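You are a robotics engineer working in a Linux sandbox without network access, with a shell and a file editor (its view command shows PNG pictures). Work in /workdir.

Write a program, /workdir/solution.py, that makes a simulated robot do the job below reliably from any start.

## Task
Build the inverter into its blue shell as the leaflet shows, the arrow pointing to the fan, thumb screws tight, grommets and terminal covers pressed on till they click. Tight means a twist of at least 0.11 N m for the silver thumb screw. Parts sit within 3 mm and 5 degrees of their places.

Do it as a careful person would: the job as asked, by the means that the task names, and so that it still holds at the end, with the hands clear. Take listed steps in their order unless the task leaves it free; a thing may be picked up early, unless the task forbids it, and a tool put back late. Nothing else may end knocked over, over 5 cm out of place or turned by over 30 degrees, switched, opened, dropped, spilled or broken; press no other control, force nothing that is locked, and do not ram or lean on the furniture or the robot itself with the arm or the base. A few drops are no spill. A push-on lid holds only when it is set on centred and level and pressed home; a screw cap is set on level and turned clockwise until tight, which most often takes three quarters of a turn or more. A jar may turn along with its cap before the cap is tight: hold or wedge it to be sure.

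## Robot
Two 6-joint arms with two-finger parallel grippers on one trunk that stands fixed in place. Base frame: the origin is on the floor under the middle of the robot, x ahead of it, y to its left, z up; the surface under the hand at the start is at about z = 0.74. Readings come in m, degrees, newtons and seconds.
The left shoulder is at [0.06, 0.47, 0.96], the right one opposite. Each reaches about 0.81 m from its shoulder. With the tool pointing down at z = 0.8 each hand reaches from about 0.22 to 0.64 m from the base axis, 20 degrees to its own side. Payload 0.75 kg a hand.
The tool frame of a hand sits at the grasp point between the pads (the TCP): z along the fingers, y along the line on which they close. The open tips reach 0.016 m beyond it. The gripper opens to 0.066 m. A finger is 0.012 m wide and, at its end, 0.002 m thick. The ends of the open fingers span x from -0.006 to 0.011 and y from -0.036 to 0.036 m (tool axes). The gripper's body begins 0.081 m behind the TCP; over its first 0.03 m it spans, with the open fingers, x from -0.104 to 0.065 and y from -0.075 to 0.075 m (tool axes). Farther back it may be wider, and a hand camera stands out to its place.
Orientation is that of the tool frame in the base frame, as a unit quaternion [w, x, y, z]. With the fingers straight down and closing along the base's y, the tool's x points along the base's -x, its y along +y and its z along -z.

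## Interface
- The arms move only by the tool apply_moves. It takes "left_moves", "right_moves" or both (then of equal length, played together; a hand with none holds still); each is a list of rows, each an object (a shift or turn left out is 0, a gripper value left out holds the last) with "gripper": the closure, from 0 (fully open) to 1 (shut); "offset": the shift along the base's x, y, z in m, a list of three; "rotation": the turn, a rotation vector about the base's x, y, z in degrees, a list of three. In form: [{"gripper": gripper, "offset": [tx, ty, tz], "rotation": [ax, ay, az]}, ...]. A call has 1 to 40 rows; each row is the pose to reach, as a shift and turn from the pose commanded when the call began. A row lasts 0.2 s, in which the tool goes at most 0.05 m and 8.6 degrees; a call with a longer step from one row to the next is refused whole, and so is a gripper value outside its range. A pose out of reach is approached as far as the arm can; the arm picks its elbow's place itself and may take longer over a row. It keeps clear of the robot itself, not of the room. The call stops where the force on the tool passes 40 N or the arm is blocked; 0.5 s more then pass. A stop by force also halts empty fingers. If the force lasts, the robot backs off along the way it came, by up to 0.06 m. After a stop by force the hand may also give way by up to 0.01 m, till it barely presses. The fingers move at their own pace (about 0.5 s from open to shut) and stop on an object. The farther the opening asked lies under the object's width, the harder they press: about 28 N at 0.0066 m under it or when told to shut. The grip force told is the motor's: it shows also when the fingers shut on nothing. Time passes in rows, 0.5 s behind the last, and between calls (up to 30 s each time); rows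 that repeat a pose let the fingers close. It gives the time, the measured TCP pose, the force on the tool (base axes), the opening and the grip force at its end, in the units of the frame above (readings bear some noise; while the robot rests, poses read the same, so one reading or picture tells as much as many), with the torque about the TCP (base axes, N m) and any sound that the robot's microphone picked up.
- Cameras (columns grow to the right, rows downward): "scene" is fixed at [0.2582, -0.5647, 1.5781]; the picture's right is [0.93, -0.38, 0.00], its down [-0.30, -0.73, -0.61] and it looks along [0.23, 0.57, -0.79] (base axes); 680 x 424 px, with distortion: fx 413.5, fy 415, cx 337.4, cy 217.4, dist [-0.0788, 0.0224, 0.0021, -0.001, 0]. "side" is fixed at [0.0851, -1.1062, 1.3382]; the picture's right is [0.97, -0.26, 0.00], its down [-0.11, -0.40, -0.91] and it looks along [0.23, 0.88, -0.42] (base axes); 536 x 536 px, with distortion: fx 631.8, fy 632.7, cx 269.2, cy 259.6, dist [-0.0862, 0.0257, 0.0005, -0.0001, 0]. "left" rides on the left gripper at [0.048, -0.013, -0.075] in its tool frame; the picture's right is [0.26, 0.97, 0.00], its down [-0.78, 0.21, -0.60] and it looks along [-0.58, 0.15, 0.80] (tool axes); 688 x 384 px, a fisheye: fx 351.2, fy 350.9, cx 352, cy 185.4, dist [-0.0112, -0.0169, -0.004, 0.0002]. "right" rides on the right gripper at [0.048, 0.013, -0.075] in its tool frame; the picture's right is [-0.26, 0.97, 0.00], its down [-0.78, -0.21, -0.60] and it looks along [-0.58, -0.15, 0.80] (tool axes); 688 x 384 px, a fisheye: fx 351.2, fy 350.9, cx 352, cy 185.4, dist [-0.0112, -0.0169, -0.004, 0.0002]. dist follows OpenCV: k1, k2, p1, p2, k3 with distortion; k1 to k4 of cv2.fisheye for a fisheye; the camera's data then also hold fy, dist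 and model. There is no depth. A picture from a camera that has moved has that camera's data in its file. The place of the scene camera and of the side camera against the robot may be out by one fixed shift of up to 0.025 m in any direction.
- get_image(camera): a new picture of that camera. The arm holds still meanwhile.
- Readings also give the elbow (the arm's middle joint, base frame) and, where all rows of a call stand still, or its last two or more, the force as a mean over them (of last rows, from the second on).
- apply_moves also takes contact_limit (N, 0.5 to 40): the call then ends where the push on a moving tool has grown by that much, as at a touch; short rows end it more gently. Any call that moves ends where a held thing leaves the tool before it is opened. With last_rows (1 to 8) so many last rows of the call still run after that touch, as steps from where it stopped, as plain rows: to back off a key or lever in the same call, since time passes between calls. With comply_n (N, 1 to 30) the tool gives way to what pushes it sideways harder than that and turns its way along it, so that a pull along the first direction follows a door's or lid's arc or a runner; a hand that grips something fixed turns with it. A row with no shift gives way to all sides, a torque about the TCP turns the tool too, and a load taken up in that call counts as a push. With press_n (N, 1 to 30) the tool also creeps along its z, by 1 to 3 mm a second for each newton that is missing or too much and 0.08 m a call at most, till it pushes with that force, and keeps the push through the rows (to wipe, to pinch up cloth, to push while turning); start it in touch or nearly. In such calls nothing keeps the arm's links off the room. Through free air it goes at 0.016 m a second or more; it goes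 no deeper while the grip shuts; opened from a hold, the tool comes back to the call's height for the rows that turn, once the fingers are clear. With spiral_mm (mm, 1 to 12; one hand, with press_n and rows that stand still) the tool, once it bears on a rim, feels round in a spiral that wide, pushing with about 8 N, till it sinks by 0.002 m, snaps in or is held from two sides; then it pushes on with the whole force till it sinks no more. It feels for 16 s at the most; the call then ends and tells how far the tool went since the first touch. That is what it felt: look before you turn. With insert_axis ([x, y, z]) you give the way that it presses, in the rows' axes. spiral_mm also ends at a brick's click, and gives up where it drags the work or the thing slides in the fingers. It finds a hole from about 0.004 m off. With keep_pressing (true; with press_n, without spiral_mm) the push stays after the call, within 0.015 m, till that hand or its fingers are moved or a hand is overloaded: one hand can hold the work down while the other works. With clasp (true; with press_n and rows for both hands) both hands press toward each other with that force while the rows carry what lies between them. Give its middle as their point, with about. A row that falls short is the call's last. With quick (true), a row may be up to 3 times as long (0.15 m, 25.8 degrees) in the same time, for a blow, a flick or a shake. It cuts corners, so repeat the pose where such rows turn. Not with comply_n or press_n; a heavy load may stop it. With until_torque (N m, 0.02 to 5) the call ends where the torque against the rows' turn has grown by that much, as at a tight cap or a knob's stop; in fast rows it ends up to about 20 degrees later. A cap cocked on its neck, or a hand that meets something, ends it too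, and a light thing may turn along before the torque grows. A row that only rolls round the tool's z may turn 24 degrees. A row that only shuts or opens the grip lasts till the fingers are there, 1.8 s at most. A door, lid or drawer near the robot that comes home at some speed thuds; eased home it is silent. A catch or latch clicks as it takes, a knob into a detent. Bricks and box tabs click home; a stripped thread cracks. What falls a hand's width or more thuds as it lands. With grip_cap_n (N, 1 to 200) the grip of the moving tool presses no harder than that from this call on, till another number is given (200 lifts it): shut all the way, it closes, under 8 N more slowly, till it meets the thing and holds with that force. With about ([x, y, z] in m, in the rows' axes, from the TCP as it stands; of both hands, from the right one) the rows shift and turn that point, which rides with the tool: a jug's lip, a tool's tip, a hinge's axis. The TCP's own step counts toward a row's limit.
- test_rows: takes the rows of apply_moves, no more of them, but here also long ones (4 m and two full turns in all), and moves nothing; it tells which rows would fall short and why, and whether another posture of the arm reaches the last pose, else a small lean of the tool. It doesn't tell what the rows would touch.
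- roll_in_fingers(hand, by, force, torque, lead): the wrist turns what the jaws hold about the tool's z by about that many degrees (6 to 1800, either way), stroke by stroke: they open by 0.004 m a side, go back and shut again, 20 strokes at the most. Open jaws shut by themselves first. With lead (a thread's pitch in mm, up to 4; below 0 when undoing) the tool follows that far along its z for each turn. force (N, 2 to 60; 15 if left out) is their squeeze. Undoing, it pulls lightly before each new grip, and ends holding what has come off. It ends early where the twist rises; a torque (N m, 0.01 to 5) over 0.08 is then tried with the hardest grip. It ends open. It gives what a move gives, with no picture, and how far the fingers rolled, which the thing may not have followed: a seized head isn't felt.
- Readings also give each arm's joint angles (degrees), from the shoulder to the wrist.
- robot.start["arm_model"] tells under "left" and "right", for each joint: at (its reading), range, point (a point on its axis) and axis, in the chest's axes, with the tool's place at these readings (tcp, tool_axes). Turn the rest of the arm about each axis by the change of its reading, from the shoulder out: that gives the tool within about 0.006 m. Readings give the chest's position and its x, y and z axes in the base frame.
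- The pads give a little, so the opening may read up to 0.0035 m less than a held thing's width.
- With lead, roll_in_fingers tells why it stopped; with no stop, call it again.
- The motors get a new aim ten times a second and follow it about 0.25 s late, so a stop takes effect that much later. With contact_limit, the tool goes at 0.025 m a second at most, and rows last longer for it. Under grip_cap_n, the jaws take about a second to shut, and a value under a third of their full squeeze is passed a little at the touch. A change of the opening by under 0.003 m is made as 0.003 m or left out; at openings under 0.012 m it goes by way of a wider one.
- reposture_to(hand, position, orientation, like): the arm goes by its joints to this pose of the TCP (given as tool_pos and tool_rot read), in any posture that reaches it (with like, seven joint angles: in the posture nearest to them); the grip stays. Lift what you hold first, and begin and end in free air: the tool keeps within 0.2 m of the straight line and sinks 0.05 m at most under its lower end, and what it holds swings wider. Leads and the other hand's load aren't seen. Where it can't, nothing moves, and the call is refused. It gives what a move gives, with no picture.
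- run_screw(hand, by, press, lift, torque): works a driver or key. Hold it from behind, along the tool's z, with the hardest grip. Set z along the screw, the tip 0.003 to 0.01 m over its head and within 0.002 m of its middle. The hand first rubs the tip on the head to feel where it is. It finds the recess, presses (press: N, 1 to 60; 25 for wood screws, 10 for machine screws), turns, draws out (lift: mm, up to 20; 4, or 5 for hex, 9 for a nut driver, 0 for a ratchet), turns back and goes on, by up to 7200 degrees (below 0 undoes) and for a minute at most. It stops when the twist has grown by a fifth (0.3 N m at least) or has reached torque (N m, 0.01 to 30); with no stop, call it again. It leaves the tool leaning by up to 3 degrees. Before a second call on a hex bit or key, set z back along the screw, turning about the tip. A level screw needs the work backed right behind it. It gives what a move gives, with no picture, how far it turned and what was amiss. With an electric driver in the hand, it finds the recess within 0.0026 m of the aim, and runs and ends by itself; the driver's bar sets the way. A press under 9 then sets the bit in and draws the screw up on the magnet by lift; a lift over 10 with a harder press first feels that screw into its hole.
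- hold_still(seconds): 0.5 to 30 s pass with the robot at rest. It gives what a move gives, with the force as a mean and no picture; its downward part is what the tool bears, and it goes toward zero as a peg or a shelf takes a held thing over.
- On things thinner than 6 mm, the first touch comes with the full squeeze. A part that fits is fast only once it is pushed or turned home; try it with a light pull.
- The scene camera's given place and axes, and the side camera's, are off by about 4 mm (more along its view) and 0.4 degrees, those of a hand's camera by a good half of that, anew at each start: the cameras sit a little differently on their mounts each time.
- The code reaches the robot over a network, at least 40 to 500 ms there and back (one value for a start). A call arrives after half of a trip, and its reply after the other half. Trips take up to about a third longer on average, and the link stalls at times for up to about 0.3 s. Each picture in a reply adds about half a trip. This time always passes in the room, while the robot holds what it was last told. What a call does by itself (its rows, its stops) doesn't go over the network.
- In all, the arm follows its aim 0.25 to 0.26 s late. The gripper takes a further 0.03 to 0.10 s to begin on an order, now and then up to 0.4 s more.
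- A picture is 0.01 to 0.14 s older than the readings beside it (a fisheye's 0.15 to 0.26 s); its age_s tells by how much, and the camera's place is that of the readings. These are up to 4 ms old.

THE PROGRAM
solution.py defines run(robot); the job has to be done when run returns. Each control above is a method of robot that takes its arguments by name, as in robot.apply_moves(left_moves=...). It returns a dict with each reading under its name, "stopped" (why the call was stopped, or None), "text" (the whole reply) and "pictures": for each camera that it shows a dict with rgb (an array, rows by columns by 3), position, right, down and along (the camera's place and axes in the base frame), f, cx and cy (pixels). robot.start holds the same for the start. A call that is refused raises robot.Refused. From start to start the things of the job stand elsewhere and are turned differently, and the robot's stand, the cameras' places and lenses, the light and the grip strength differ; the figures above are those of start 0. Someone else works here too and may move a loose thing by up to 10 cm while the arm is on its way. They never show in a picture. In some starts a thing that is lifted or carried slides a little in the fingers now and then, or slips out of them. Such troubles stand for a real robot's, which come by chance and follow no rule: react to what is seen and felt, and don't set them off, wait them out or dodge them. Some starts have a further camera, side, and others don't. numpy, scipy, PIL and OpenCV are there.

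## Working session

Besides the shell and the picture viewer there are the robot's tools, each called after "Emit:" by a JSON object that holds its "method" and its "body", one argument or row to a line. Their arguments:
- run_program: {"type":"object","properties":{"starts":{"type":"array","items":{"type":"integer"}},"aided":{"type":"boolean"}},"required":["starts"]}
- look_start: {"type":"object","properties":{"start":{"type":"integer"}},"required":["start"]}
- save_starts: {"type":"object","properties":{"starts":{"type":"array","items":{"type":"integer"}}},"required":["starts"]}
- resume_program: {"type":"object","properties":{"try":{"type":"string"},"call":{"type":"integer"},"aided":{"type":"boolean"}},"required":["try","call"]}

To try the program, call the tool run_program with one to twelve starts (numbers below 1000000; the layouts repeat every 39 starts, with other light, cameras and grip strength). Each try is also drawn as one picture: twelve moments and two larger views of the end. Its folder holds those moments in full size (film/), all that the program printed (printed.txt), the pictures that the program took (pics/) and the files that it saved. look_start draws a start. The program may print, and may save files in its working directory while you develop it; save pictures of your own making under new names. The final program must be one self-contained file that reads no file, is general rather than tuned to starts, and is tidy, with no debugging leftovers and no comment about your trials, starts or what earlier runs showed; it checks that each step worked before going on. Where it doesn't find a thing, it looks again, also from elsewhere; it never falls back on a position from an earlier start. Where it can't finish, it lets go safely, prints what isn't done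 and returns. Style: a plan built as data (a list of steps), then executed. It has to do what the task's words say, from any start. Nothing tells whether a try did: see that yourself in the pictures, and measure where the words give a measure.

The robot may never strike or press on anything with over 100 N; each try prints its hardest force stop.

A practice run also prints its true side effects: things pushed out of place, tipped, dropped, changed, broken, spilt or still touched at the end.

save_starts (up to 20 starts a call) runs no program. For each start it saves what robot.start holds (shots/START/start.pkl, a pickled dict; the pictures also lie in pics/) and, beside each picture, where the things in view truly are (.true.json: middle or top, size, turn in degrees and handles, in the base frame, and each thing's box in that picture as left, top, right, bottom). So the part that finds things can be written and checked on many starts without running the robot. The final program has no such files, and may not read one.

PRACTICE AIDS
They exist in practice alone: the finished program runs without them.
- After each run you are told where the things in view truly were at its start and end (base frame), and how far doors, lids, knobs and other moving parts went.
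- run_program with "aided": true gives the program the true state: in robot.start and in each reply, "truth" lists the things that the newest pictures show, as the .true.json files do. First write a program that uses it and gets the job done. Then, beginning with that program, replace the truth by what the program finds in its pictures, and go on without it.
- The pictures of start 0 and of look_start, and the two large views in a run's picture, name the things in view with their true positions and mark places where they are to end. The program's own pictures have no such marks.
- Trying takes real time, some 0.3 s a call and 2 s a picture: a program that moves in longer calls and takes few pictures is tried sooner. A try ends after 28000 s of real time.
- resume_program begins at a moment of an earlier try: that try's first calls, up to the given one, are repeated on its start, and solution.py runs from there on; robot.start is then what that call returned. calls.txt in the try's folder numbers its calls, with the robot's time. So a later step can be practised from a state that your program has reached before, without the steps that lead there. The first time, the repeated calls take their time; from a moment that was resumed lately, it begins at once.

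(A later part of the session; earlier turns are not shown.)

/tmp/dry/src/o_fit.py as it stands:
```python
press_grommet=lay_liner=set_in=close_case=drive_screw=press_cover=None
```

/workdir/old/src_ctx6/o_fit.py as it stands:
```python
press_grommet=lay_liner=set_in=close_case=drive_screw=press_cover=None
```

```bash
cd /workdir && cat src/n_skill.py src/p_plan.py src/q_run.py
```

```text
# ---------------------------------------------------------------- picking up and putting down

TIPS = pose(PINCH) @ turn(X, 180)
SHORT = 0.0025  # how far above an entry a part is lined up


def sight(cell, arm, thing):
    """Observe a thing that ought to be in view, and give it up for lost if it is not."""
    view = cell.observe(arm, thing)
    glinting = thing.kind is SCREW and thing.rest and thing.rest.lying and Chart(thing.pose[:3, 3], 0.005, MM).share([view], "silver").mean() > 0.5
    if not (glinting or set(cell.riders(thing)) & set(view.fits)):
        thing.lose()
        raise Trouble("the %s is not where it was" % thing.name)


def close_in(cell, leg):
    """Bring the open fingers round a thing and shut them."""
    arm, thing, grasp = leg.arm, leg.thing, leg.grasp
    thing.respin(inv(thing.pose) @ leg.pick if thing.kind.sides > 1 else np.eye(4))

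    def goal(short):
        return thing.pose @ grasp.T @ shift(z=-short)

    planned = goal(0)
    cell.attempt = arm, planned
    cell.travel(arm, goal(0.04), grasp.opening)
    for short, pace in ((0.015, 0.025), (0, 0.006)):
        sight(cell, arm, thing)
        if max(np.divide(gap_between(planned, goal(0)), (0.012, 14))) > 1:
            raise Trouble("the %s lies otherwise than it seemed" % thing.name)
        arm.glide(goal(short), pace=pace, free=short > 0)
    arm.settle(goal(0) @ TIPS, TIPS, (1.0, 1.0, 0.6 if grasp.width < 2 or thing.kind is PAD else 0.8, 1.5, 1.5, 1.5), tries=8)
    arm.grip(0)
    if not holds(arm, grasp):
        arm.grip(grasp.opening)
        arm.draw_back(0.04)
        thing.loosen(thing.play())
        raise Trouble("the fingers did not shut on the %s as they should" % thing.name)


def holds(arm, grasp):
    return min(grasp.width - 2, 0.85 * grasp.width - 1) < arm.gap < grasp.width + 1.2 if grasp.width else arm.gap > 2


def grasped(leg):
    """A part's pose in the tool frame once the fingers have shut on it and drawn it between them."""
    pinch = leg.grasp.T @ pose(PINCH)
    slid = twist(inv(leg.thing.pose @ pinch) @ leg.arm.tool.pose @ pose(PINCH)) * (1, 0, 1, 0, 1, 0)
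    return pose(PINCH) @ inv(untwist(slid)) @ inv(pinch)


def pick(cell, leg):
    """Take hold of a thing and lift it."""
    close_in(cell, leg)
    arm, thing, held = leg.arm, leg.thing, grasped(leg)
    spread = doubt([2, 0.4, 2], [1, 1.2, 1]) if thing.kind is SCREW else doubt([1.2, 0.4, 1.2], [1.5, 3, 1.5])
    thing.put(arm.tool, held, carried(inv(held) @ pose(PINCH), spread))
    arm.load, arm.leg, arm.busy, thing.haunts = thing, leg, True, [thing.middle]
    arm.glide(pose(thing.kind.rise * Z if thing.rest else 0.03 * thing.pose[:3, 2]) @ arm.tool.pose, pace=0.012, free=False)
    if thing.kind.small:
        arm.draw_back(0.02)
    check_load(cell, arm)


def check_load(cell, arm, *doubted, alone=False):
    """Observe, and make sure that the hand still holds its part. The liner is too thin to show in the fingers' gap."""
    thing = arm.load
    view = cell.observe(arm, *doubted, only=[thing] * alone)
    gone = thing.kind is LINER and thing not in view.fits and np.percentile(Chart(thing.middle, 0.025, MM).share([view], "pale"), 80) < 0.4
    if gone or not holds(arm, arm.leg.grasp):
        arm.drop()
        raise Trouble("the %s has left the fingers" % thing.name)
    return view


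class Berth:
    """A held part and the place that it is going to. The z of `upright`, in the part's frame, is the way out of that place."""

    def __init__(self, cell, leg):
        self.cell, self.arm, self.thing, self.site, self.lean = cell, leg.arm, leg.thing, leg.site, np.eye(4)
        self.host, self.entry, self.place, self.opening = leg.site.host, leg.site.entry, leg.place, leg.grasp.opening
        self.leg, self.clicked = leg, False
        self.upright = pose(R=(self.host.pose @ self.place)[:3, :3].T) if leg.site.rest and leg.site.rest.lying else np.eye(4)

    @property
    def lead(self):
        return self.thing.T @ self.upright @ self.entry.lead

    @property
    def target(self):
        return self.host.pose @ self.place @ self.upright

    @property
    def axis(self):
        return self.target[:3, 2]

    @property
    def off(self):
        """The part's twist from its place."""
        return twist(inv(self.target @ self.lean) @ self.thing.pose @ self.upright)

    def goal(self, height):
        """The tool's pose with the part that far out of its place."""
        return self.target @ shift(z=height) @ self.lean @ inv(self.thing.T @ self.upright)

    def look(self):
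        """Measure the load, and what is round it unless that would upset the aim at a hole."""
        return check_load(self.cell, self.arm, self.cell.one(LOWER), alone=self.entry.hole is not None)

    def approach(self):
        self.cell.attempt = self.arm, self.goal(0)
        self.cell.travel(self.arm, self.goal(self.entry.heights[0] + self.entry.hover))
        check_load(self.cell, self.arm, self.cell.one(LOWER))

    def find_hole(self, view):
        """The pose of the mouth of the entry's hole, if that shows in a picture."""
        fit = fit_shape(view, self.entry.hole, self.host.pose @ self.place, doubt([2, 2, 0.01], 0.01), (10, 6, 4, 2, 2))
        return fit.T @ pose(self.entry.hole.middle) if fit.cover > 0.7 else None

    def touch_down(self):
        """Stand the part's tip beside the entry's hole, which tells how far it stands out of the fingers."""
        arm, belief, top = self.arm, self.cell.belief, (self.entry.hole.middle - self.entry.lead[:3, 3])[2]
        self.lean = shift(x=0.006)
        arm.glide(self.goal(top + 0.005), pace=0.012)
        for height in top + np.arange(1, -10, -2) * MM:
            arm.glide(self.goal(height), pace=0.003, free=False)
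            if self.off[2] > height + 0.003:
                slope = self.thing.slope(self.host)[2:3]
                belief.learn(slope, slope @ belief.P @ slope.T + (0.2 * MM) ** 2, [top - self.off[2]], 0)
                arm.glide(self.goal(top + 0.008), pace=0.004, free=False)
                return
        raise Trouble("the %s meets nothing where it should" % self.thing.name)

    def aim(self):
        """Look at the entry's hole from where the hand does not hide it, and move the place to where it shows."""
        arm, thing = self.arm, self.thing
        over = self.goal(self.entry.heights[0] + 0.014)
        round_it = apply(self.host.pose @ self.place, self.entry.hole.rim * (2, 2, 1))

        def shows(T):
            camera = inv(T @ arm.camera.T)
            return in_sight(last, apply(camera, round_it), [(last.fingers, camera @ T), (thing.shape, camera @ T @ thing.T)]).all()

        last, steps = arm.view, sorted(itertools.product(np.arange(-24, 25, 4) * MM, repeat=2), key=norm)
        arm.glide(next(filter(shows, (pose((*step, 0)) @ over for step in steps)), over), pace=0.012)
        view = check_load(self.cell, arm, self.cell.one(LOWER))
        if thing not in view.fits or angle_between((arm.leg.grasp.T @ thing.T)[:3, 2], Z) > 8:
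            raise Trouble("the %s has turned in the fingers" % thing.name)
        mouth = self.find_hole(view)
        if mouth is None:
            raise Trouble("the hole for the %s is not to be seen" % thing.name)
        if self.site.seat is not None:
            bore = find_bore(view, mouth, (self.host.pose @ self.site.seat)[:3, 3])
            mouth = mouth @ pose(bore * min(1.0, 0.5 + 0.3 * MM / (norm(bore) + 1e-6)))
        self.place = inv(self.host.pose) @ mouth @ pose(-self.entry.hole.middle)

    def enter(self, height):
        """Line the part up over a height at which it may catch, and take it a little way past."""
        arm = self.arm
        arm.glide(self.goal(height + 0.006), pace=0.012, free=height == self.entry.heights[0])
        for _ in range(1 + (self.site.entry is not FLAT_ENTRY)):
            self.look()
            arm.settle(self.goal(height) @ self.lead, self.lead, self.entry.slack, SHORT)
        arm.advance(self.lead, min(SHORT + 0.003, self.off[2] + 0.001))

    def rub(self, force, reach):
        self.arm.rub(self.goal(self.off[2] - 0.0015), self.lead, force, reach * MM)

    def sink(self, depth):
        """Ease the part down to a height, rubbing it free where it catches. Tells whether it got there."""
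        rubs, stride = 0, 0.003
        for _ in range(15):
            height = max(depth, self.off[2] - stride)
            if self.off[2] > max(depth, 0) + 0.001:
                self.arm.glide(self.goal(height), pace=0.003, free=False)
            if height > depth and self.off[2] < height + stride / 2:
                stride = 0.008
                continue
            if height == depth or rubs % 2:
                self.look()
            if self.off[2] < max(depth, 0) + (0.0012 + 0.0004 * min(rubs, 3) if self.entry.rubs else 0.0035):
                return True
            if rubs == len(self.entry.rubs):
                break
            self.rub(*self.entry.rubs[rubs])
            rubs, stride = rubs + 1, 0.004
        return False

    def back_out(self):
        self.arm.glide(self.goal(self.entry.heights[0] + 0.012), pace=0.006, free=False)

    def work_in(self, depth):
        """Take the part past each height at which it may catch, and down to a depth.

        The tip of a small part is hidden from the camera, so it is also tried to either side along the fingers' faces.
        """
        heights = self.entry.heights
        for aside in (0, 1.1, -1.1, 0, 2.2, -2.2) if self.thing.kind.small else (0, 0, 0):
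            self.lean = shift(y=aside * MM)
            if self.entry.hole:
                self.aim()
            for height, stop in zip(heights, [h + 0.006 for h in heights[1:]] + [depth]):
                self.enter(height)
                if not self.sink(stop):
                    break
            else:
                return
            self.back_out()
        raise Trouble("the %s does not go in" % self.thing.name)

    def insert(self, depth=-0.001):
        self.approach()
        self.work_in(depth)

    def release(self, opening=None):
        """Open the fingers, and take the part to stay where it is, or to drop flat if it leans."""
        arm, thing, rest = self.arm, self.thing, self.site.rest
        arm.relax()
        arm.grip(opening or self.opening)
        arm.unload()
        if rest:
            thing.lie(self.host.pose @ self.place, rest, *((3, 5) if self.host is self.cell.bench else (1, 1)))
        else:
            off = self.off * ((0, 0, self.off[2] > 0, 0, 0, 0) if thing.kind.small else (0.5, 0.5, 0, 0, 0, 0.5))
            thing.put(self.host, self.place @ untwist(off * (self.lean[2, 2] == 1)), 0)
            thing.loosen(thing.play())
        thing.rest, thing.seat, self.lean = rest, self.site.seat, np.eye(4)
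        self.cell.one(LOWER).loosen(self.cell.one(LOWER).leeway([0.7, 0.7, 0], [0, 0, 0.4]))

    def let_go(self, opening=None):
        self.release(opening)
        self.arm.draw_back(0.035)

    def seen(self):
        """Whether the part shows about where it was let go, from here or else from other sides."""
        cell, thing = self.cell, self.thing
        view = cell.observe(self.arm, thing)
        for astray in (0, 1):
            if thing not in view.fits:
                thing.loosen(astray * thing.leeway([3, 3, 5], 5))
                view = cell.look_at(thing.middle, 0.14 + 0.8 * thing.shape.radius, thing, unlike=view)
        return thing in view.fits

    def confirm(self):
        if not self.seen():
            self.thing.lose()
            raise Trouble("the %s is not to be seen in its place" % self.thing.name)

    @property
    def home(self):
        """Whether the part is believed to sit in its place."""
        if self.thing.kind.small:
            return abs(self.off[2]) < (0.003 if self.thing.kind is SCREW else 0.0013)
        return norm(self.off[:3] * (1, 1, 0.8)) < 0.0028 and np.degrees(norm(self.off[3:])) < 4.5


def anchored(leg):
    """The leg with its place told in the frame of the site's host, so that it follows what is learnt of the host."""
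    return leg._replace(place=inv(leg.site.host.pose) @ leg.place)


def put_down(cell, leg):
    """Leave a held part at a site where it rests. One that may roll is looked for anew."""
    berth = Berth(cell, leg)
    berth.insert()
    berth.let_go()
    if leg.site.rest.lying or not berth.seen():
        leg.thing.lose()
        if not seek(cell, leg.thing):
            raise Trouble("the %s is nowhere to be seen" % leg.thing.name)


def shift_part(cell, leg):
    leg = anchored(leg)
    pick(cell, leg)
    put_down(cell, leg)


def fetch(cell, step):
    """Get a part for a step into the hand that can build it in, by way of other sites if need be. Returns the last leg."""
    parts, host, case = loose(cell, step.kind), cell.one(step.host), cell.one(LOWER)
    for _ in range(8):
        sites = resting_sites(cell, parts)
        goals = [Site(host.pose @ (seat if host is case else inv(host.seat) @ seat), np.inf, host, step.entry, None, seat)
                 for seat in free_seats(cell, step)]
        prices = np.r_[np.full(len(sites), np.inf), finishing(cell, step, np.array([goal.T for goal in goals]))]
        _, legs = Relay(cell, parts, sites + goals, step.slants).way(prices)
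        if not legs:
            if not (step.kind.small and any(set_aside(cell, part, case.pose[None], True) for part in parts)):
                break
        elif len(legs) == 1:
            leg = anchored(legs[0])
            pick(cell, leg)
            return leg
        elif blocking := [t for t in strewn(cell) if step.kind is UPPER and under(t.middle[None], legs[0].place[None], 0.025).any()]:
            if not set_aside(cell, blocking[0], np.array([case.pose, legs[0].place])):
                break
        else:
            shift_part(cell, legs[0])
            parts = [legs[0].thing]
    raise NoWay("there is no way to bring the %s" % step.kind.name)


def rough_grasps(cell, thing):
    """The best few rough grasps on a thing that lies on its side where no proper grasp can be had."""
    if not (thing.rest and thing.rest.lying) or np.isfinite(Relay(cell, [thing], []).holds(vetted=True)).any():
        return []
    costs = Relay(cell, [thing], [], grasps=thing.kind.rough_grasps).holds(vetted=True).min(axis=0)
    return [thing.kind.rough_grasps[k] for k in np.argsort(costs)[:8] if np.isfinite(costs[k])]


def set_aside(cell, thing, sweep, roughly=False):
    """Take a small part out of the way of the case, best to where both hands reach it. Tells whether there was a way."""
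    sites = [site for site in resting_sites(cell, [thing]) if not roughly or site.rest.lying]
    grasps = rough_grasps(cell, thing) if roughly else thing.kind.grasps
    if not (sites and grasps):
        return False
    points, proper = np.array([site.T[:3, 3] for site in sites]), Relay(cell, [thing], sites)
    reach = np.minimum(np.minimum.reduceat(proper.cost.min(axis=2), proper.first)[1:], 3).sum(axis=1) / 2
    prices = proper.fees[1:] + np.where([site.host is cell.bench for site in sites], 3 + reach + under(points, sweep, 0.07).any(axis=0), 0)
    prices[in_the_way(cell, points, sweep).any(axis=0)] = np.inf
    _, legs = (Relay(cell, [thing], sites, grasps=grasps) if roughly else proper).way(prices)
    if legs:
        shift_part(cell, legs[0])
    return bool(legs) or not roughly and set_aside(cell, thing, sweep, True)


def slide(cell, move):
    """Drag the case along the bench."""
    arm, case = move.leg.arm, move.leg.thing
    close_in(cell, move.leg)
    try:
        for stop in [*move.sweep[3:-2:3], move.leg.place, move.leg.place]:
            if max(np.divide(gap_between(case.pose, stop), (0.005, 4))) > 1:
                hold = inv(case.pose) @ arm.tool.pose
                pull = arm.yielding(3.5 * unit((stop @ hold - arm.tool.pose)[:3, 3]), PINCH)
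                arm.play([aim + pull for aim in arm.aims_for(arm.line(stop @ hold, 0.012))[:-1]])
                arm.relax()
                case.lie(levelled(arm.tool.pose @ inv(hold)), case.rest, 3, 3)
                cell.observe(arm, case)
    finally:
        arm.grip(move.leg.grasp.opening)
        case.loosen(case.leeway([1.5, 1.5, 0], [0, 0, 1]))
        arm.draw_back(0.05)
    sight(cell, arm, case)


def stand_case(cell, stances, steps):
    """Move the case, as far as that helps, to where the hands reach what comes next. Small parts are kept clear of it."""
    stuck = []
    for _ in range(20):
        move = stances.move(steps, stuck)
        sweep = move.sweep if move else cell.one(LOWER).pose[None]
        later = [t for t in strewn(cell) if move or t.kind is not steps[0].kind]
        blocking = [t for t in later if t not in stuck and in_the_way(cell, t.middle[None], sweep).any()]
        if blocking:
            stuck += [] if set_aside(cell, blocking[0], sweep) else blocking[:1]
        elif move is None:
            return
        elif move.leg.site.entry:
            shift_part(cell, move.leg)
        else:
            slide(cell, move)


# ---------------------------------------------------------------- the job

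@dataclass(eq=False)
class Step:
    """Fill each of the `seats` (poses in the lower shell's frame) with a part of a kind.

    `put` gets the held part into its seat; `secure` makes it fast and checks it.
    `host` is the part that it fits to; `slants` limits the grasp's tilt; `steadied` asks for the other hand on the case;
    `finish` is a grasp that has to be within reach in the seat afterwards.
    """
    text: str
    kind: Kind
    seats: list
    entry: Entry
    put: callable
    secure: callable
    host: Kind = LOWER
    slants: tuple = (-90, 90)
    steadied: bool = False
    finish: Grasp = None

    @cached_property
    def fitting(self):
        """For each seat: the part's poses in it and the grasps that have room there, with the cost of their crowding."""
        ways = {id(seat): [(at, k, crowding(grasp, roomy(self.kind, at), built_before(self.kind), self.kind.rise * at[:3, 2]))
                           for at in self.kind.alike(seat)[:self.kind.sides:1 + self.kind.small] for k, grasp in enumerate(self.kind.grasps)
                           if self.slants[0] <= slant(grasp) <= self.slants[1] and (at @ grasp.T)[2, 2] < -0.35] for seat in self.seats}
        return {key: [way for way in found if np.isfinite(way[2])] for key, found in ways.items()}


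BOARD_SEAT = shift(z=0.0068)
FAN_SEAT, OUTLET_SEAT = shift(-0.1124, 0, 0.003) @ turn(Z, -90), shift(0.1124, 0, 0.003) @ turn(Z, 90)
END_ENTRY = Entry((0.0266,), 0.04, np.eye(4), (0.35, 0.7, 1.2, 1.5, 0.6, 0.8))
COVER_ENTRY = Entry((0.017,), 0.025, shift(z=-0.0095), (0.4, 0.4, 1.2, 1.5, 1.5, 9))
PLAN = [
    Step("press the grommets into the flanges", GROMMET, [shift(a * 0.07, b * 0.061, 0.0128) for a, b in CORNERS],
         Entry((0.0084,), 0.03, shift(z=-0.0127), (0.5, 0.5, 1.2, 2, 2, 9)), push_on, press_home, slants=(-30, 30)),
    Step("lay the liner in the lower shell", LINER, [shift(z=0.003)],
         Entry((0.008,), 0.06, np.eye(4), (0.6, 0.8, 1.2, 1.5, 1, 0.8)), lay_liner, check_liner),
    Step("set the circuit board on the liner", BOARD, [BOARD_SEAT],
         Entry((0.023, 0.003), 0.045, np.eye(4), (0.5, 0.7, 1.2, 1, 0.6, 0.5)), set_in, check_fit),
    Step("lay the thermal pad on the heat sink", PAD, [BOARD_SEAT @ shift(-0.022, 0.0298, 0.049)],
         Entry((0.0,), 0.03, np.eye(4), (0.7, 0.6, 1.2, 2, 1.5, 1.2)), set_in, check_fit, host=BOARD),
    Step("slide the fan end in at the arrow's head", FAN, [FAN_SEAT], END_ENTRY, set_in, check_fit),
    Step("slide the outlet end in", OUTLET, [OUTLET_SEAT], END_ENTRY, set_in, check_fit),
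    Step("put the upper shell on", UPPER, [UPPER_SEAT],
         Entry((0.029, 0), 0.03, np.eye(4), (0.45, 0.35, 1.2, 1, 0.5, 0.25)), set_in, true_lid),
    Step("screw the thumb screws tight", SCREW, [UPPER_SEAT @ shift(a * 0.101, b * 0.0375, 0.0385) for a, b in CORNERS],
         screw_entry(9.9, 2.6, 8.7), stand_screw, tighten, slants=(0, 55), finish=TWIRL),
] + [
    Step("press the %s on" % kind.name, kind, [FAN_SEAT @ shift(x, -0.0185, 0.042) @ turn(X, 90)], COVER_ENTRY, push_on, press_home,
         host=FAN, steadied=True) for kind, x in ((RED_COVER, 0.0271), (BLACK_COVER, -0.0271))
]


def put_back(cell, arm):
    """Put down the part that a hand holds at the easiest site, or else where it was taken from."""
    leg, thing = arm.leg, arm.load
    relay = Relay(cell, [thing], resting_sites(cell, [thing], at_once=True), grasps=[leg.grasp._replace(T=inv(thing.T))])
    origin = Site(leg.pick, 0, cell.bench, RACK_ENTRY, thing.rest or thing.kind.rests[0])
    for way in itertools.chain(relay.outlets(arm), [leg._replace(site=origin, place=leg.pick)]):
        with suppress(Trouble):
            put_down(cell, anchored(way))
        if arm.load is None:
            return
    arm.drop()


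def clear_away(cell):
    """Get both hands empty and out of the way, as far as that can be done."""
    for arm in cell.arms:
        with suppress(Trouble, cell.robot.Refused):
            if arm.load:
                put_back(cell, arm)
        with suppress(Trouble, cell.robot.Refused):
            arm.busy = arm.load is not None
            cell.park(arm)


def find_lost(cell, step, sought):
    """Look for all that is lost; for what the step can do without, only once."""
    for thing in cell.things:
        needed = thing.kind in (step.kind, LOWER) or (thing.kind, step.kind) == (STRIP, SCREW)
        if thing.lost and thing.kind not in (RACK, STAND) and (needed or thing not in sought) and not seek(cell, thing):
            sought.append(thing)
            if needed:
                raise Trouble("the %s is nowhere to be seen" % thing.name)


def carry_out(cell, stances, steps):
    """Do the first of the steps. After a trouble the hands are cleared and the rest of the step is planned anew."""
    step, case, berth, troubles, sought = steps[0], cell.one(LOWER), None, 0, []
    while berth or free_seats(cell, step):
        try:
            if troubles and not case.lost:
                cell.look_at(case.middle, 0.25)
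            find_lost(cell, step, sought)
            if berth is None or berth.thing.seat is None:
                stand_case(cell, stances, steps)
                berth = Berth(cell, fetch(cell, step))
                step.put(berth)
            step.secure(berth)
            berth = None
        except (Trouble, cell.robot.Refused) as trouble:
            troubles += 1
            if troubles > 5 + len(step.seats):
                raise
            print("Trying again to %s: %s." % (step.text, trouble))
            if isinstance(trouble, NoWay):
                stances.barred.append((step, case.pose))
            elif cell.attempt:
                cell.attempt[0].spoilt.append(cell.attempt[1])
            clear_away(cell)
            cell.attempt = None
    for arm in cell.arms:
        arm.spoilt.clear()


def run(robot):
    cell, steps = Cell(robot), list(PLAN)
    try:
        calibrate(cell)
        survey(cell)
        stances = Stances(cell)
        while steps:
            carry_out(cell, stances, steps)
            print("Done:", steps.pop(0).text)
    except (Trouble, robot.Refused) as trouble:
        print("Giving up: %s." % trouble)
    clear_away(cell)
    for step in steps:
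        print("Not done:", step.text)
```

```bash
cd /workdir && cat src/o_fit.py src/k_survey.py
```

```text
# ---------------------------------------------------------------- building parts in

LINER_LEAN = shift(y=-0.034) @ turn(X, 6) @ shift(y=0.034)  # leaves room for a finger between the liner and the wall
GRIP_PUSH, POKE_PUSH = 25, 60  # N, as asked for; a part slips in the fingers beyond the first
LID_HOLE = Face(2.6, 0, hole=True)
HEAD = shift(z=0.01) @ turn(X, 180)
STROKE, LAST_STROKE = 280, 100  # degrees
FIRM, TIGHT = 0.085, 0.125  # N m: what is felt at rest after the fingers have slipped round a head, and what a screw must bear
PITCH = 0.5 * MM


def set_in(berth):
    berth.insert()
    berth.let_go()


def check_fit(berth):
    """A part that does not sit right counts as loose again."""
    berth.confirm()
    if not berth.home:
        berth.thing.seat = None
        raise Trouble("the %s does not sit right" % berth.thing.name)


def lay_liner(berth):
    berth.lean = LINER_LEAN
    berth.approach()
    berth.enter(berth.entry.heights[0])
    berth.arm.glide(berth.goal(0), pace=0.003, free=False)
    berth.rub(1, 2)
    berth.let_go(5)


def check_liner(berth):
    berth.cell.look_at(berth.thing.middle, 0.2, berth.thing)
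    berth.confirm()
    berth.thing.watched = False


def lid_offsets(cell):
    """How far the upper shell's holes lie off their posts at two opposite corners, in the case's axes."""
    case, offsets = cell.one(LOWER), []
    for a in (1, -1):
        for b in (a, -a, a):
            post = shift(a * 0.101, b * 0.0375, 0.0609)
            with suppress(Blind):
                view = cell.look_at((case.pose @ post)[:3, 3], 0.14, cell.one(UPPER))
                fit = fit_shape(view, LID_HOLE, case.pose @ post, doubt([2, 2, 0.01], 0.01), (10, 6, 4, 2, 2))
                if fit.cover > 0.7:
                    offsets.append(-find_bore(view, fit.T, (case.pose @ post)[:3, 3]))
                    break
        else:
            raise Trouble("the upper shell's holes are not to be seen")
    return np.array(offsets)


def true_lid(berth):
    """Shift the upper shell until its holes are over the posts. From here on, both shells are measured as one."""
    cell, lid, case = berth.cell, berth.thing, berth.cell.one(LOWER)
    check_fit(berth)
    for allowed in (0.7, 0.8, 1.0, 1.2, 1.6):
        offsets = lid_offsets(cell)
        off = np.r_[offsets.mean(axis=0), 0, 0, (offsets[0] - offsets[1])[1] / 0.202]
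        lid.put(case, untwist(off) @ berth.place, doubt([0.3, 0.3, 0.2], [0.3, 0.1, 0.15]))
        if np.linalg.norm(offsets, axis=1).max() < allowed * MM:
            break
        arm, grasp = berth.arm, berth.leg.grasp
        close_in(cell, berth.leg._replace(pick=lid.pose))
        try:
            lid.T = untwist(off) @ berth.place
            arm.settle(case.pose @ shift(z=0.001) @ berth.place, grasped(berth.leg), (0.3, 0.3, 1.0, 1.5, 0.4, 0.2), tries=12)
            arm.relax()
        finally:
            arm.grip(grasp.opening)
            arm.draw_back(0.035)
            lid.put(case, berth.place, lid.play())
    else:
        lid.seat = None
        raise Trouble("the upper shell's holes are off the posts")
    lid.put(case, lid.T, doubt(0, 0))
    case.shape = joined([case, lid])
    for thing in cell.riders(cell.one(BOARD)) + [lid]:
        thing.watched = False


# ---- push fits

def steadying(berth, T, gap):
    """The cost of each grasp by which the other hand may hold the case by its fins. A push from above needs none."""
    cell, case = berth.cell, berth.cell.one(LOWER)
    if berth.axis[2] > 0.9:
        return np.zeros(1)
    scenery = cell.scenery() + [(shape, T) for shape, _ in hand(gap)]
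    costs = reach_costs(cell, FIN_GRASPS, case.pose)[cell.arms.index(berth.arm.partner)]
    return np.array([cost + crowding(grasp, case.pose, scenery) if cost < NEVER else np.inf for grasp, cost in zip(FIN_GRASPS, costs)])


@contextmanager
def steadied(berth, T, gap):
    """Have the other hand hold the case if a push from the tool pose T would slide it. Yields how to brace it."""
    cell, helper, case, costs = berth.cell, berth.arm.partner, berth.cell.one(LOWER), steadying(berth, T, gap)
    if berth.axis[2] > 0.9:
        yield lambda force: None
        return
    if np.isinf(costs.min()):
        raise Trouble("the %s hand cannot hold the case" % helper.side)
    grasp = FIN_GRASPS[costs.argmin()]
    close_in(cell, Leg(case, helper, grasp, case.pose, None, None))
    try:
        hold = helper.lead(helper.q, 0)
        yield lambda force: helper.play([hold + helper.yielding(0.8 * force * berth.axis - min(force, 10) * Z, PINCH)] * 2)
    finally:
        helper.relax()
        helper.grip(grasp.opening)
        helper.draw_back(0.04)


def press(berth, home, point, most, brace, highest=np.inf):
    """Push a point of the tool towards where it is in the pose `home`, harder and harder, until the part clicks.

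    Tells whether it got below the height `highest`; if a light push does not do that, no harder one is tried.
    """
    arm, axis = berth.arm, berth.axis

    def height():
        return axis @ (apply(arm.tool.pose, point) - apply(home, point))

    def push(force, rows):
        aim = arm.lead(arm.reach(pose(height() * axis) @ home), 0) + arm.yielding(-force * axis, point)
        arm.play(aim + arm.tremor(pose(point), 0.5 * MM, rows))

    arm.clicked = arm.partner.clicked = False
    with suppress(Stopped):
        for force in (8, *range(15, most + 1, 5)):
            brace(force)
            push(force, 4)
            entered = height() < highest
            if arm.clicked or arm.partner.clicked or (force > 8 and not entered) or norm(arm.force) > 35:
                break
        for share in (0.5, 0):
            push(share * force, 0)
            brace(share * force)
    berth.clicked = arm.clicked or arm.partner.clicked
    return berth.clicked or height() < highest


def push_on(berth):
    """Line a part up, and push it on as far as the grip can."""
    mouth = berth.entry.heights[0]
    berth.approach()
    with steadied(berth, berth.goal(0), berth.opening) as brace:
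        for _ in range(2):
            berth.work_in(mouth - 0.0034)
            if press(berth, berth.goal(0), berth.lead[:3, 3], GRIP_PUSH, brace, mouth - MM):
                berth.release()
                break
            berth.back_out()
        else:
            raise Trouble("the %s does not go in" % berth.thing.name)
    berth.arm.draw_back(0.035)


def poke(berth):
    """Press on a part's end with the shut fingertips."""
    cell, thing = berth.cell, berth.thing
    places, ways = thing.kind.alike(berth.place), thing.kind.pokes
    costs = reach_costs(cell, ways, berth.host.pose @ places)
    costs[:, 1 - cell.arms.index(berth.arm)] += 1 if berth.axis[2] > 0.9 else np.inf
    vetted = set()
    while (best := np.unravel_index(costs.argmin(), costs.shape)) not in vetted:
        vetted.add(best)
        at, way = berth.host.pose @ places[best[0]], ways[best[2]]
        costs[best] += crowding(way, at, cell.scenery([thing]), 0.02 * berth.axis)
        costs[best] += steadying(berth, at @ way.T, 0).min() / 2 if np.isfinite(costs[best]) else 0
    k, side, way = best
    arm, home = cell.arms[side], places[k] @ ways[way].T
    spot = inv(ways[way].T) @ shift(z=thing.kind.shape.high[2])

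    def goal(short):
        return pose((berth.off[2] + short) * berth.axis) @ berth.host.pose @ home

    berth.arm, arm.busy = arm, True
    cell.travel(arm, goal(0.012) @ shift(z=-0.02), 0)
    with steadied(berth, goal(0), 0) as brace:
        sight(cell, arm, thing)
        arm.glide(goal(0.006), pace=0.012)
        cell.observe(arm, thing)
        arm.settle(goal(0) @ spot, spot, (1, 1, 1.2, 3, 3, 9), SHORT, tries=5)
        arm.advance(spot, SHORT + MM)
        press(berth, berth.host.pose @ home, spot[:3, 3], POKE_PUSH, brace)
        arm.glide(pose(0.015 * berth.axis) @ arm.tool.pose, pace=0.006, free=False)
    thing.loosen(doubt([0, 0, 4], 0))
    arm.unload()
    arm.draw_back(0.03)
    arm.grip(30)


def press_home(berth):
    """A part is home once it has clicked, or if the hardest push has left it in its place."""
    if not berth.clicked:
        poke(berth)
    if berth.clicked:
        berth.thing.put(berth.host, berth.place, doubt(0.3, [1, 1, 0]))
    berth.confirm()
    if not (berth.clicked or berth.home):
        raise Trouble("the %s has not clicked" % berth.thing.name)


# ---- screws

def wind(arm, angle, press):
    """Turn what the fingers hold clockwise, pressing down. Returns the twists that are felt on the way; a stop counts as firm."""
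    start, twists = arm.lead(arm.q, 0) + arm.yielding(-press * Z, PINCH), []
    with suppress(Stopped):
        arm.play([start])
        for turned in (angle / 2, angle):
            arm.play([start + arm.clockwise * turned] * 5)
            twists.append(arm.moment[2])
    arm.relax()
    return (twists + [TIGHT] * 2)[:2]


def bears_twist(arm):
    """Have the wrist try what the fingers hold with the full twist. Tells whether it stood that."""
    arm.read(arm.robot.roll_in_fingers(hand=arm.side, by=120, force=30, torque=TIGHT, lead=PITCH / MM))
    arm.lose_aim()
    return "rose to the torque" in arm.reply["text"]


def take_head(berth, angle):
    """Wind the open hand back for a stroke, centre it on the screw and shut it. Returns how far it may turn."""
    arm = berth.arm
    arm.play([np.r_[arm.aim[:5], -arm.chain.sense * angle / 2]] * 2)
    berth.cell.observe(arm)
    arm.settle(twirl(berth, arm.tool.pose) @ HEAD, HEAD, (0.5, 0.5, 0.6, 1.2, 1.2, 10), tries=6)
    arm.grip(0)
    if not holds(arm, TWIRL):
        raise Trouble("the fingers did not shut on the thumb screw")
    return angle / 2 - arm.chain.sense * arm.q[5]


def twirl(berth, like):
    """The tool's pose on the head of a screw in its post, turned about the vertical like another pose."""
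    return pose(berth.thing.pose[:3, 3]) @ turn(Z, heading(like[:3, 0])) @ TWIRL.T


def stand_screw(berth):
    """Put a screw into its post, down to the thread."""
    berth.approach()
    berth.touch_down()
    berth.work_in(0.004)
    berth.let_go()


def tighten(berth):
    """Turn a screw, stroke by stroke, until it feels firm and then bears the full twist."""
    cell, screw, twists = berth.cell, berth.thing, [0] * 4
    poses = spins(pose(screw.pose[:3, 3]), 6) @ TWIRL.T @ shift(z=-0.035)
    costs = np.array([np.minimum(effort(arm, poses), NEVER) + np.isnan(arm.joints_for_all(poses)[:, 0]) for arm in cell.arms])
    side, k = np.unravel_index(costs.argmin(), costs.shape)
    arm = berth.arm = cell.arms[side]
    over = arm.reach(poses[k])
    cell.travel(arm, arm.pose_at(np.r_[over[:5], -arm.chain.sense * STROKE / 2]), TWIRL.opening)
    for short in (0.014, 0.002):
        view = cell.observe(arm, screw)
        if screw not in view.fits and berth.find_hole(view) is not None:
            screw.lose()
            raise Trouble("the thumb screw is not in its hole")
        arm.glide(twirl(berth, arm.tool.pose) @ shift(z=-short), pace=0.006)
    try:
        for _ in range(24):
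            angle = take_head(berth, STROKE if np.mean(twists[-2:]) < FIRM else LAST_STROKE)
            if np.mean(twists[-4:]) < FIRM:
                twists += wind(arm, angle, 2)
            elif bears_twist(arm):
                return
            else:
                twists += [0, 0]
            arm.grip(TWIRL.opening)
            screw.T = screw.T @ shift(z=-np.clip(berth.off[2], 0, PITCH * angle / 360))
            screw.loosen(doubt([0.25, 0.25, 0.15], 0))
    finally:
        arm.grip(TWIRL.opening)
        arm.draw_back(0.035)
    raise Trouble("the thumb screw does not get tight")


# ---------------------------------------------------------------- looking over the bench

TOUR = [(0.28, 0.46), (0.28, 0.26), (0.28, 0.06), (0.47, 0.06), (0.47, 0.26), (0.47, 0.46), (0.65, 0.4), (0.65, 0.22), (0.63, 0.04)]
WHOLE_BENCH = (0.48, 0.0), (0.31, 0.58)


def calibrate(cell):
    """Find how each camera sits on its hand, and park the arms."""
    for arm in cell.arms:
        seen = arm.sight_fingers(cell.robot.start["pictures"][arm.side])
        arm.swing_to(PARKED)
        if not (seen or arm.sight_fingers(arm.picture())):
            raise Trouble("the %s camera does not show its fingers" % arm.side)


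def tour(cell):
    """Pictures of the whole bench, from each hand over its own half."""
    views = []
    for arm, (x, y) in itertools.product(cell.arms, TOUR):
        with suppress(Blind):
            views.append(cell.look_at((x, -y * arm.chain.sense, TABLE), 0.25, arms=[arm]))
    return views


def revisit(cell, views, things):
    """Measure things in earlier pictures, which also tells better where those were taken from."""
    present = [arm.reply for arm in cell.arms]
    for view in views:
        view.arm.read(view.reply)
        cell.measure_in(view, things)
    for arm, reply in zip(cell.arms, present):
        arm.read(reply)
    for view in views:
        view.T = view.arm.chain.forward(view.q + view.arm.joints.offset) @ view.arm.camera.T


def supports(cell, kind):
    """The large things on which a kind of thing would show if it had fallen there."""
    paint = kind.shape.paints[0]
    return [t for t in cell.things if not (t.lost or t.kind.small or paint in t.shape.paints)
            and (paint != "silver" or t.shape.paints[0] in ("blue", "wood")) or not t.watched]


def known(cell, kind, atop=False):
    """What is not to be mistaken for a kind of thing: all that has been found, but for what it may lie on, and what is round the bench."""
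    holder = STRIP if kind.small else {LINER: STAND, PAD: STAND, FAN: RACK, OUTLET: RACK}.get(kind)
    beyond = [(shape, shift(x=-0.014) @ T) for shape, T in cell.bounds[:1] if kind not in (LOWER, UPPER)]
    return cell.scenery(supports(cell, kind) if atop else cell.all(holder))[:-1] + beyond


def oriented(views, kind, T):
    """A pose or its reverse, whichever the pictures show the thing's marks for."""
    def marks(T):
        places, half, paint = kind.marks
        return sum(Chart(p, half * MM, MM).share(views, paint).mean() for p in apply(T, np.array(places) * MM))

    return max(spins(T, 2), key=marks) if kind.marks else T


def leaning(views, shape, rests, spot, hidden, level):
    """The match for a thin thing that may lean either way. Of each rest's match and its reverse, the edges tell the true one."""
    def cover(one):
        spread = carried(pose(R=one.T[:3, :3].T), doubt([2.5, 2.5, one.rest.rise], [one.rest.lean, one.rest.lean, 6]))
        return sum(fit_shape(view, shape, one.T, spread, (20, 14, 10, 6, 4, 2, 2)).cover for view in views) + one.score / 2

    found = list(filter(None, (match(views, shape, [rest], spot, hidden, level) for rest in rests)))
    reverses = [one._replace(T=pose(one.T[:3, 3], turn(Z, 180)[:3, :3] @ one.T[:3, :3])) for one in found if one.rest.lying]
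    return max(found + reverses, key=cover, default=None)


def inspect(cell, thing, kind, spot, level):
    """Look closely whether a lost thing lies at a spot, and how; from another side too if one picture leaves doubt."""
    views, rests, strip, thin = [], kind.rests, cell.one(STRIP), thing.kind is PAD
    if thing.kind is SCREW and strip.shape.depth(apply(inv(strip.pose), [np.r_[spot[:2], TABLE + 0.007]]))[0] < 0:
        rests, level = SCREW.rests[1:], 0
    with suppress(Blind):
        while len(views) < 2:
            views.append(cell.look_at(spot, 0.14 + 0.8 * kind.shape.radius, unlike=views[0] if views else None))
            found = (leaning if thin else match)(views, kind.shape, rests, spot, known(cell, thing.kind, level > 0), level)
            if found is None or found.score < kind.sure or thin and len(views) == 1:
                continue
            thing.lie(oriented(views, kind, found.T), found.rest, 2, 10)
            if level or thing.haunts and not kind.small and thing.kind is not LOWER:
                thing.loosen(thing.leeway([0, 0, 4], [5, 5, 0]))
            cell.measure_in(views[-1], cell.riders(thing), [thing])
            doubtful = len(views) == 1 and found.score < 0.65
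            if max([fit.cover for fit in views[-1].fits.values()], default=0) > kind.least + (0.3 if doubtful else 0.1):
                return
            thing.lose()
            thing.haunts.pop()


def find(cell, views, kind, centre, half):
    """Look for the lost things of a kind in an area of some pictures, then on top of other things. Tells whether all have been found."""
    lost = [t for t in cell.all(kind) if t.lost]
    whole = replace(kind, shape=joined(cell.riders(lost[0])), rests=kind.rests[:1] if kind is SCREW else kind.rests)
    for atop in (False, True):
        below = [(t.shape, t.pose) for t in supports(cell, kind) if atop]
        for found in search(views, whole, centre, half, known(cell, kind, atop), len(lost), below) if lost else ():
            if lost and found.score > kind.sure / 2:
                inspect(cell, lost[0], whole, apply(found.T, kind.shape.middle), found.level)
                lost = [t for t in lost if t.lost]
    return not lost


def seek(cell, thing):
    """Find a lost thing again: near where it last was, or else anywhere on the bench. Tells whether it was found."""
    views = []
    for spot in [np.r_[haunt[:2], TABLE] for haunt in thing.haunts[:-3:-1]]:
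        for k in range(2):
            with suppress(Blind):
                views.append(cell.look_at(spot, 0.26, unlike=views[-1] if k and views else None))
                if find(cell, views, thing.kind, spot, 0.13):
                    return True
    return find(cell, views + tour(cell), thing.kind, *WHOLE_BENCH)


def survey(cell):
    """Find all things: the large ones, by which the cameras are placed, then the small ones."""
    views = tour(cell)
    for kinds in ((LOWER, UPPER, LINER), (BOARD, FAN, OUTLET, RACK, STAND, STRIP)):
        cell.bounds = find_bounds(views)
        things = [cell.add(kind) for kind in kinds]
        for thing in filter(lambda thing: thing.lost, things * 2):
            held = {RACK: FAN, STAND: LINER}.get(thing.kind)
            area = (cell.one(held).middle, 0.08) if held else WHOLE_BENCH
            for found in search(views, thing.kind, *area, known(cell, thing.kind))[:1]:
                if found.score > thing.kind.sure:
                    thing.lie(oriented(views, thing.kind, found.T), found.rest, 10, 5)
        revisit(cell, views, things)
        for thing in things:
            if not (thing.lost or thing.kind in (RACK, STAND) or any(thing in view.fits for view in views)):
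                thing.lose()
    for kind in (PAD, RED_COVER, BLACK_COVER, GROMMET, SCREW):
        for _ in range(kind.count):
            cell.add(kind)
    for kind in dict.fromkeys(thing.kind for thing in cell.things if thing.lost and thing.kind not in (RACK, STAND)):
        with suppress(Trouble):
            find(cell, views, kind, *WHOLE_BENCH)
```

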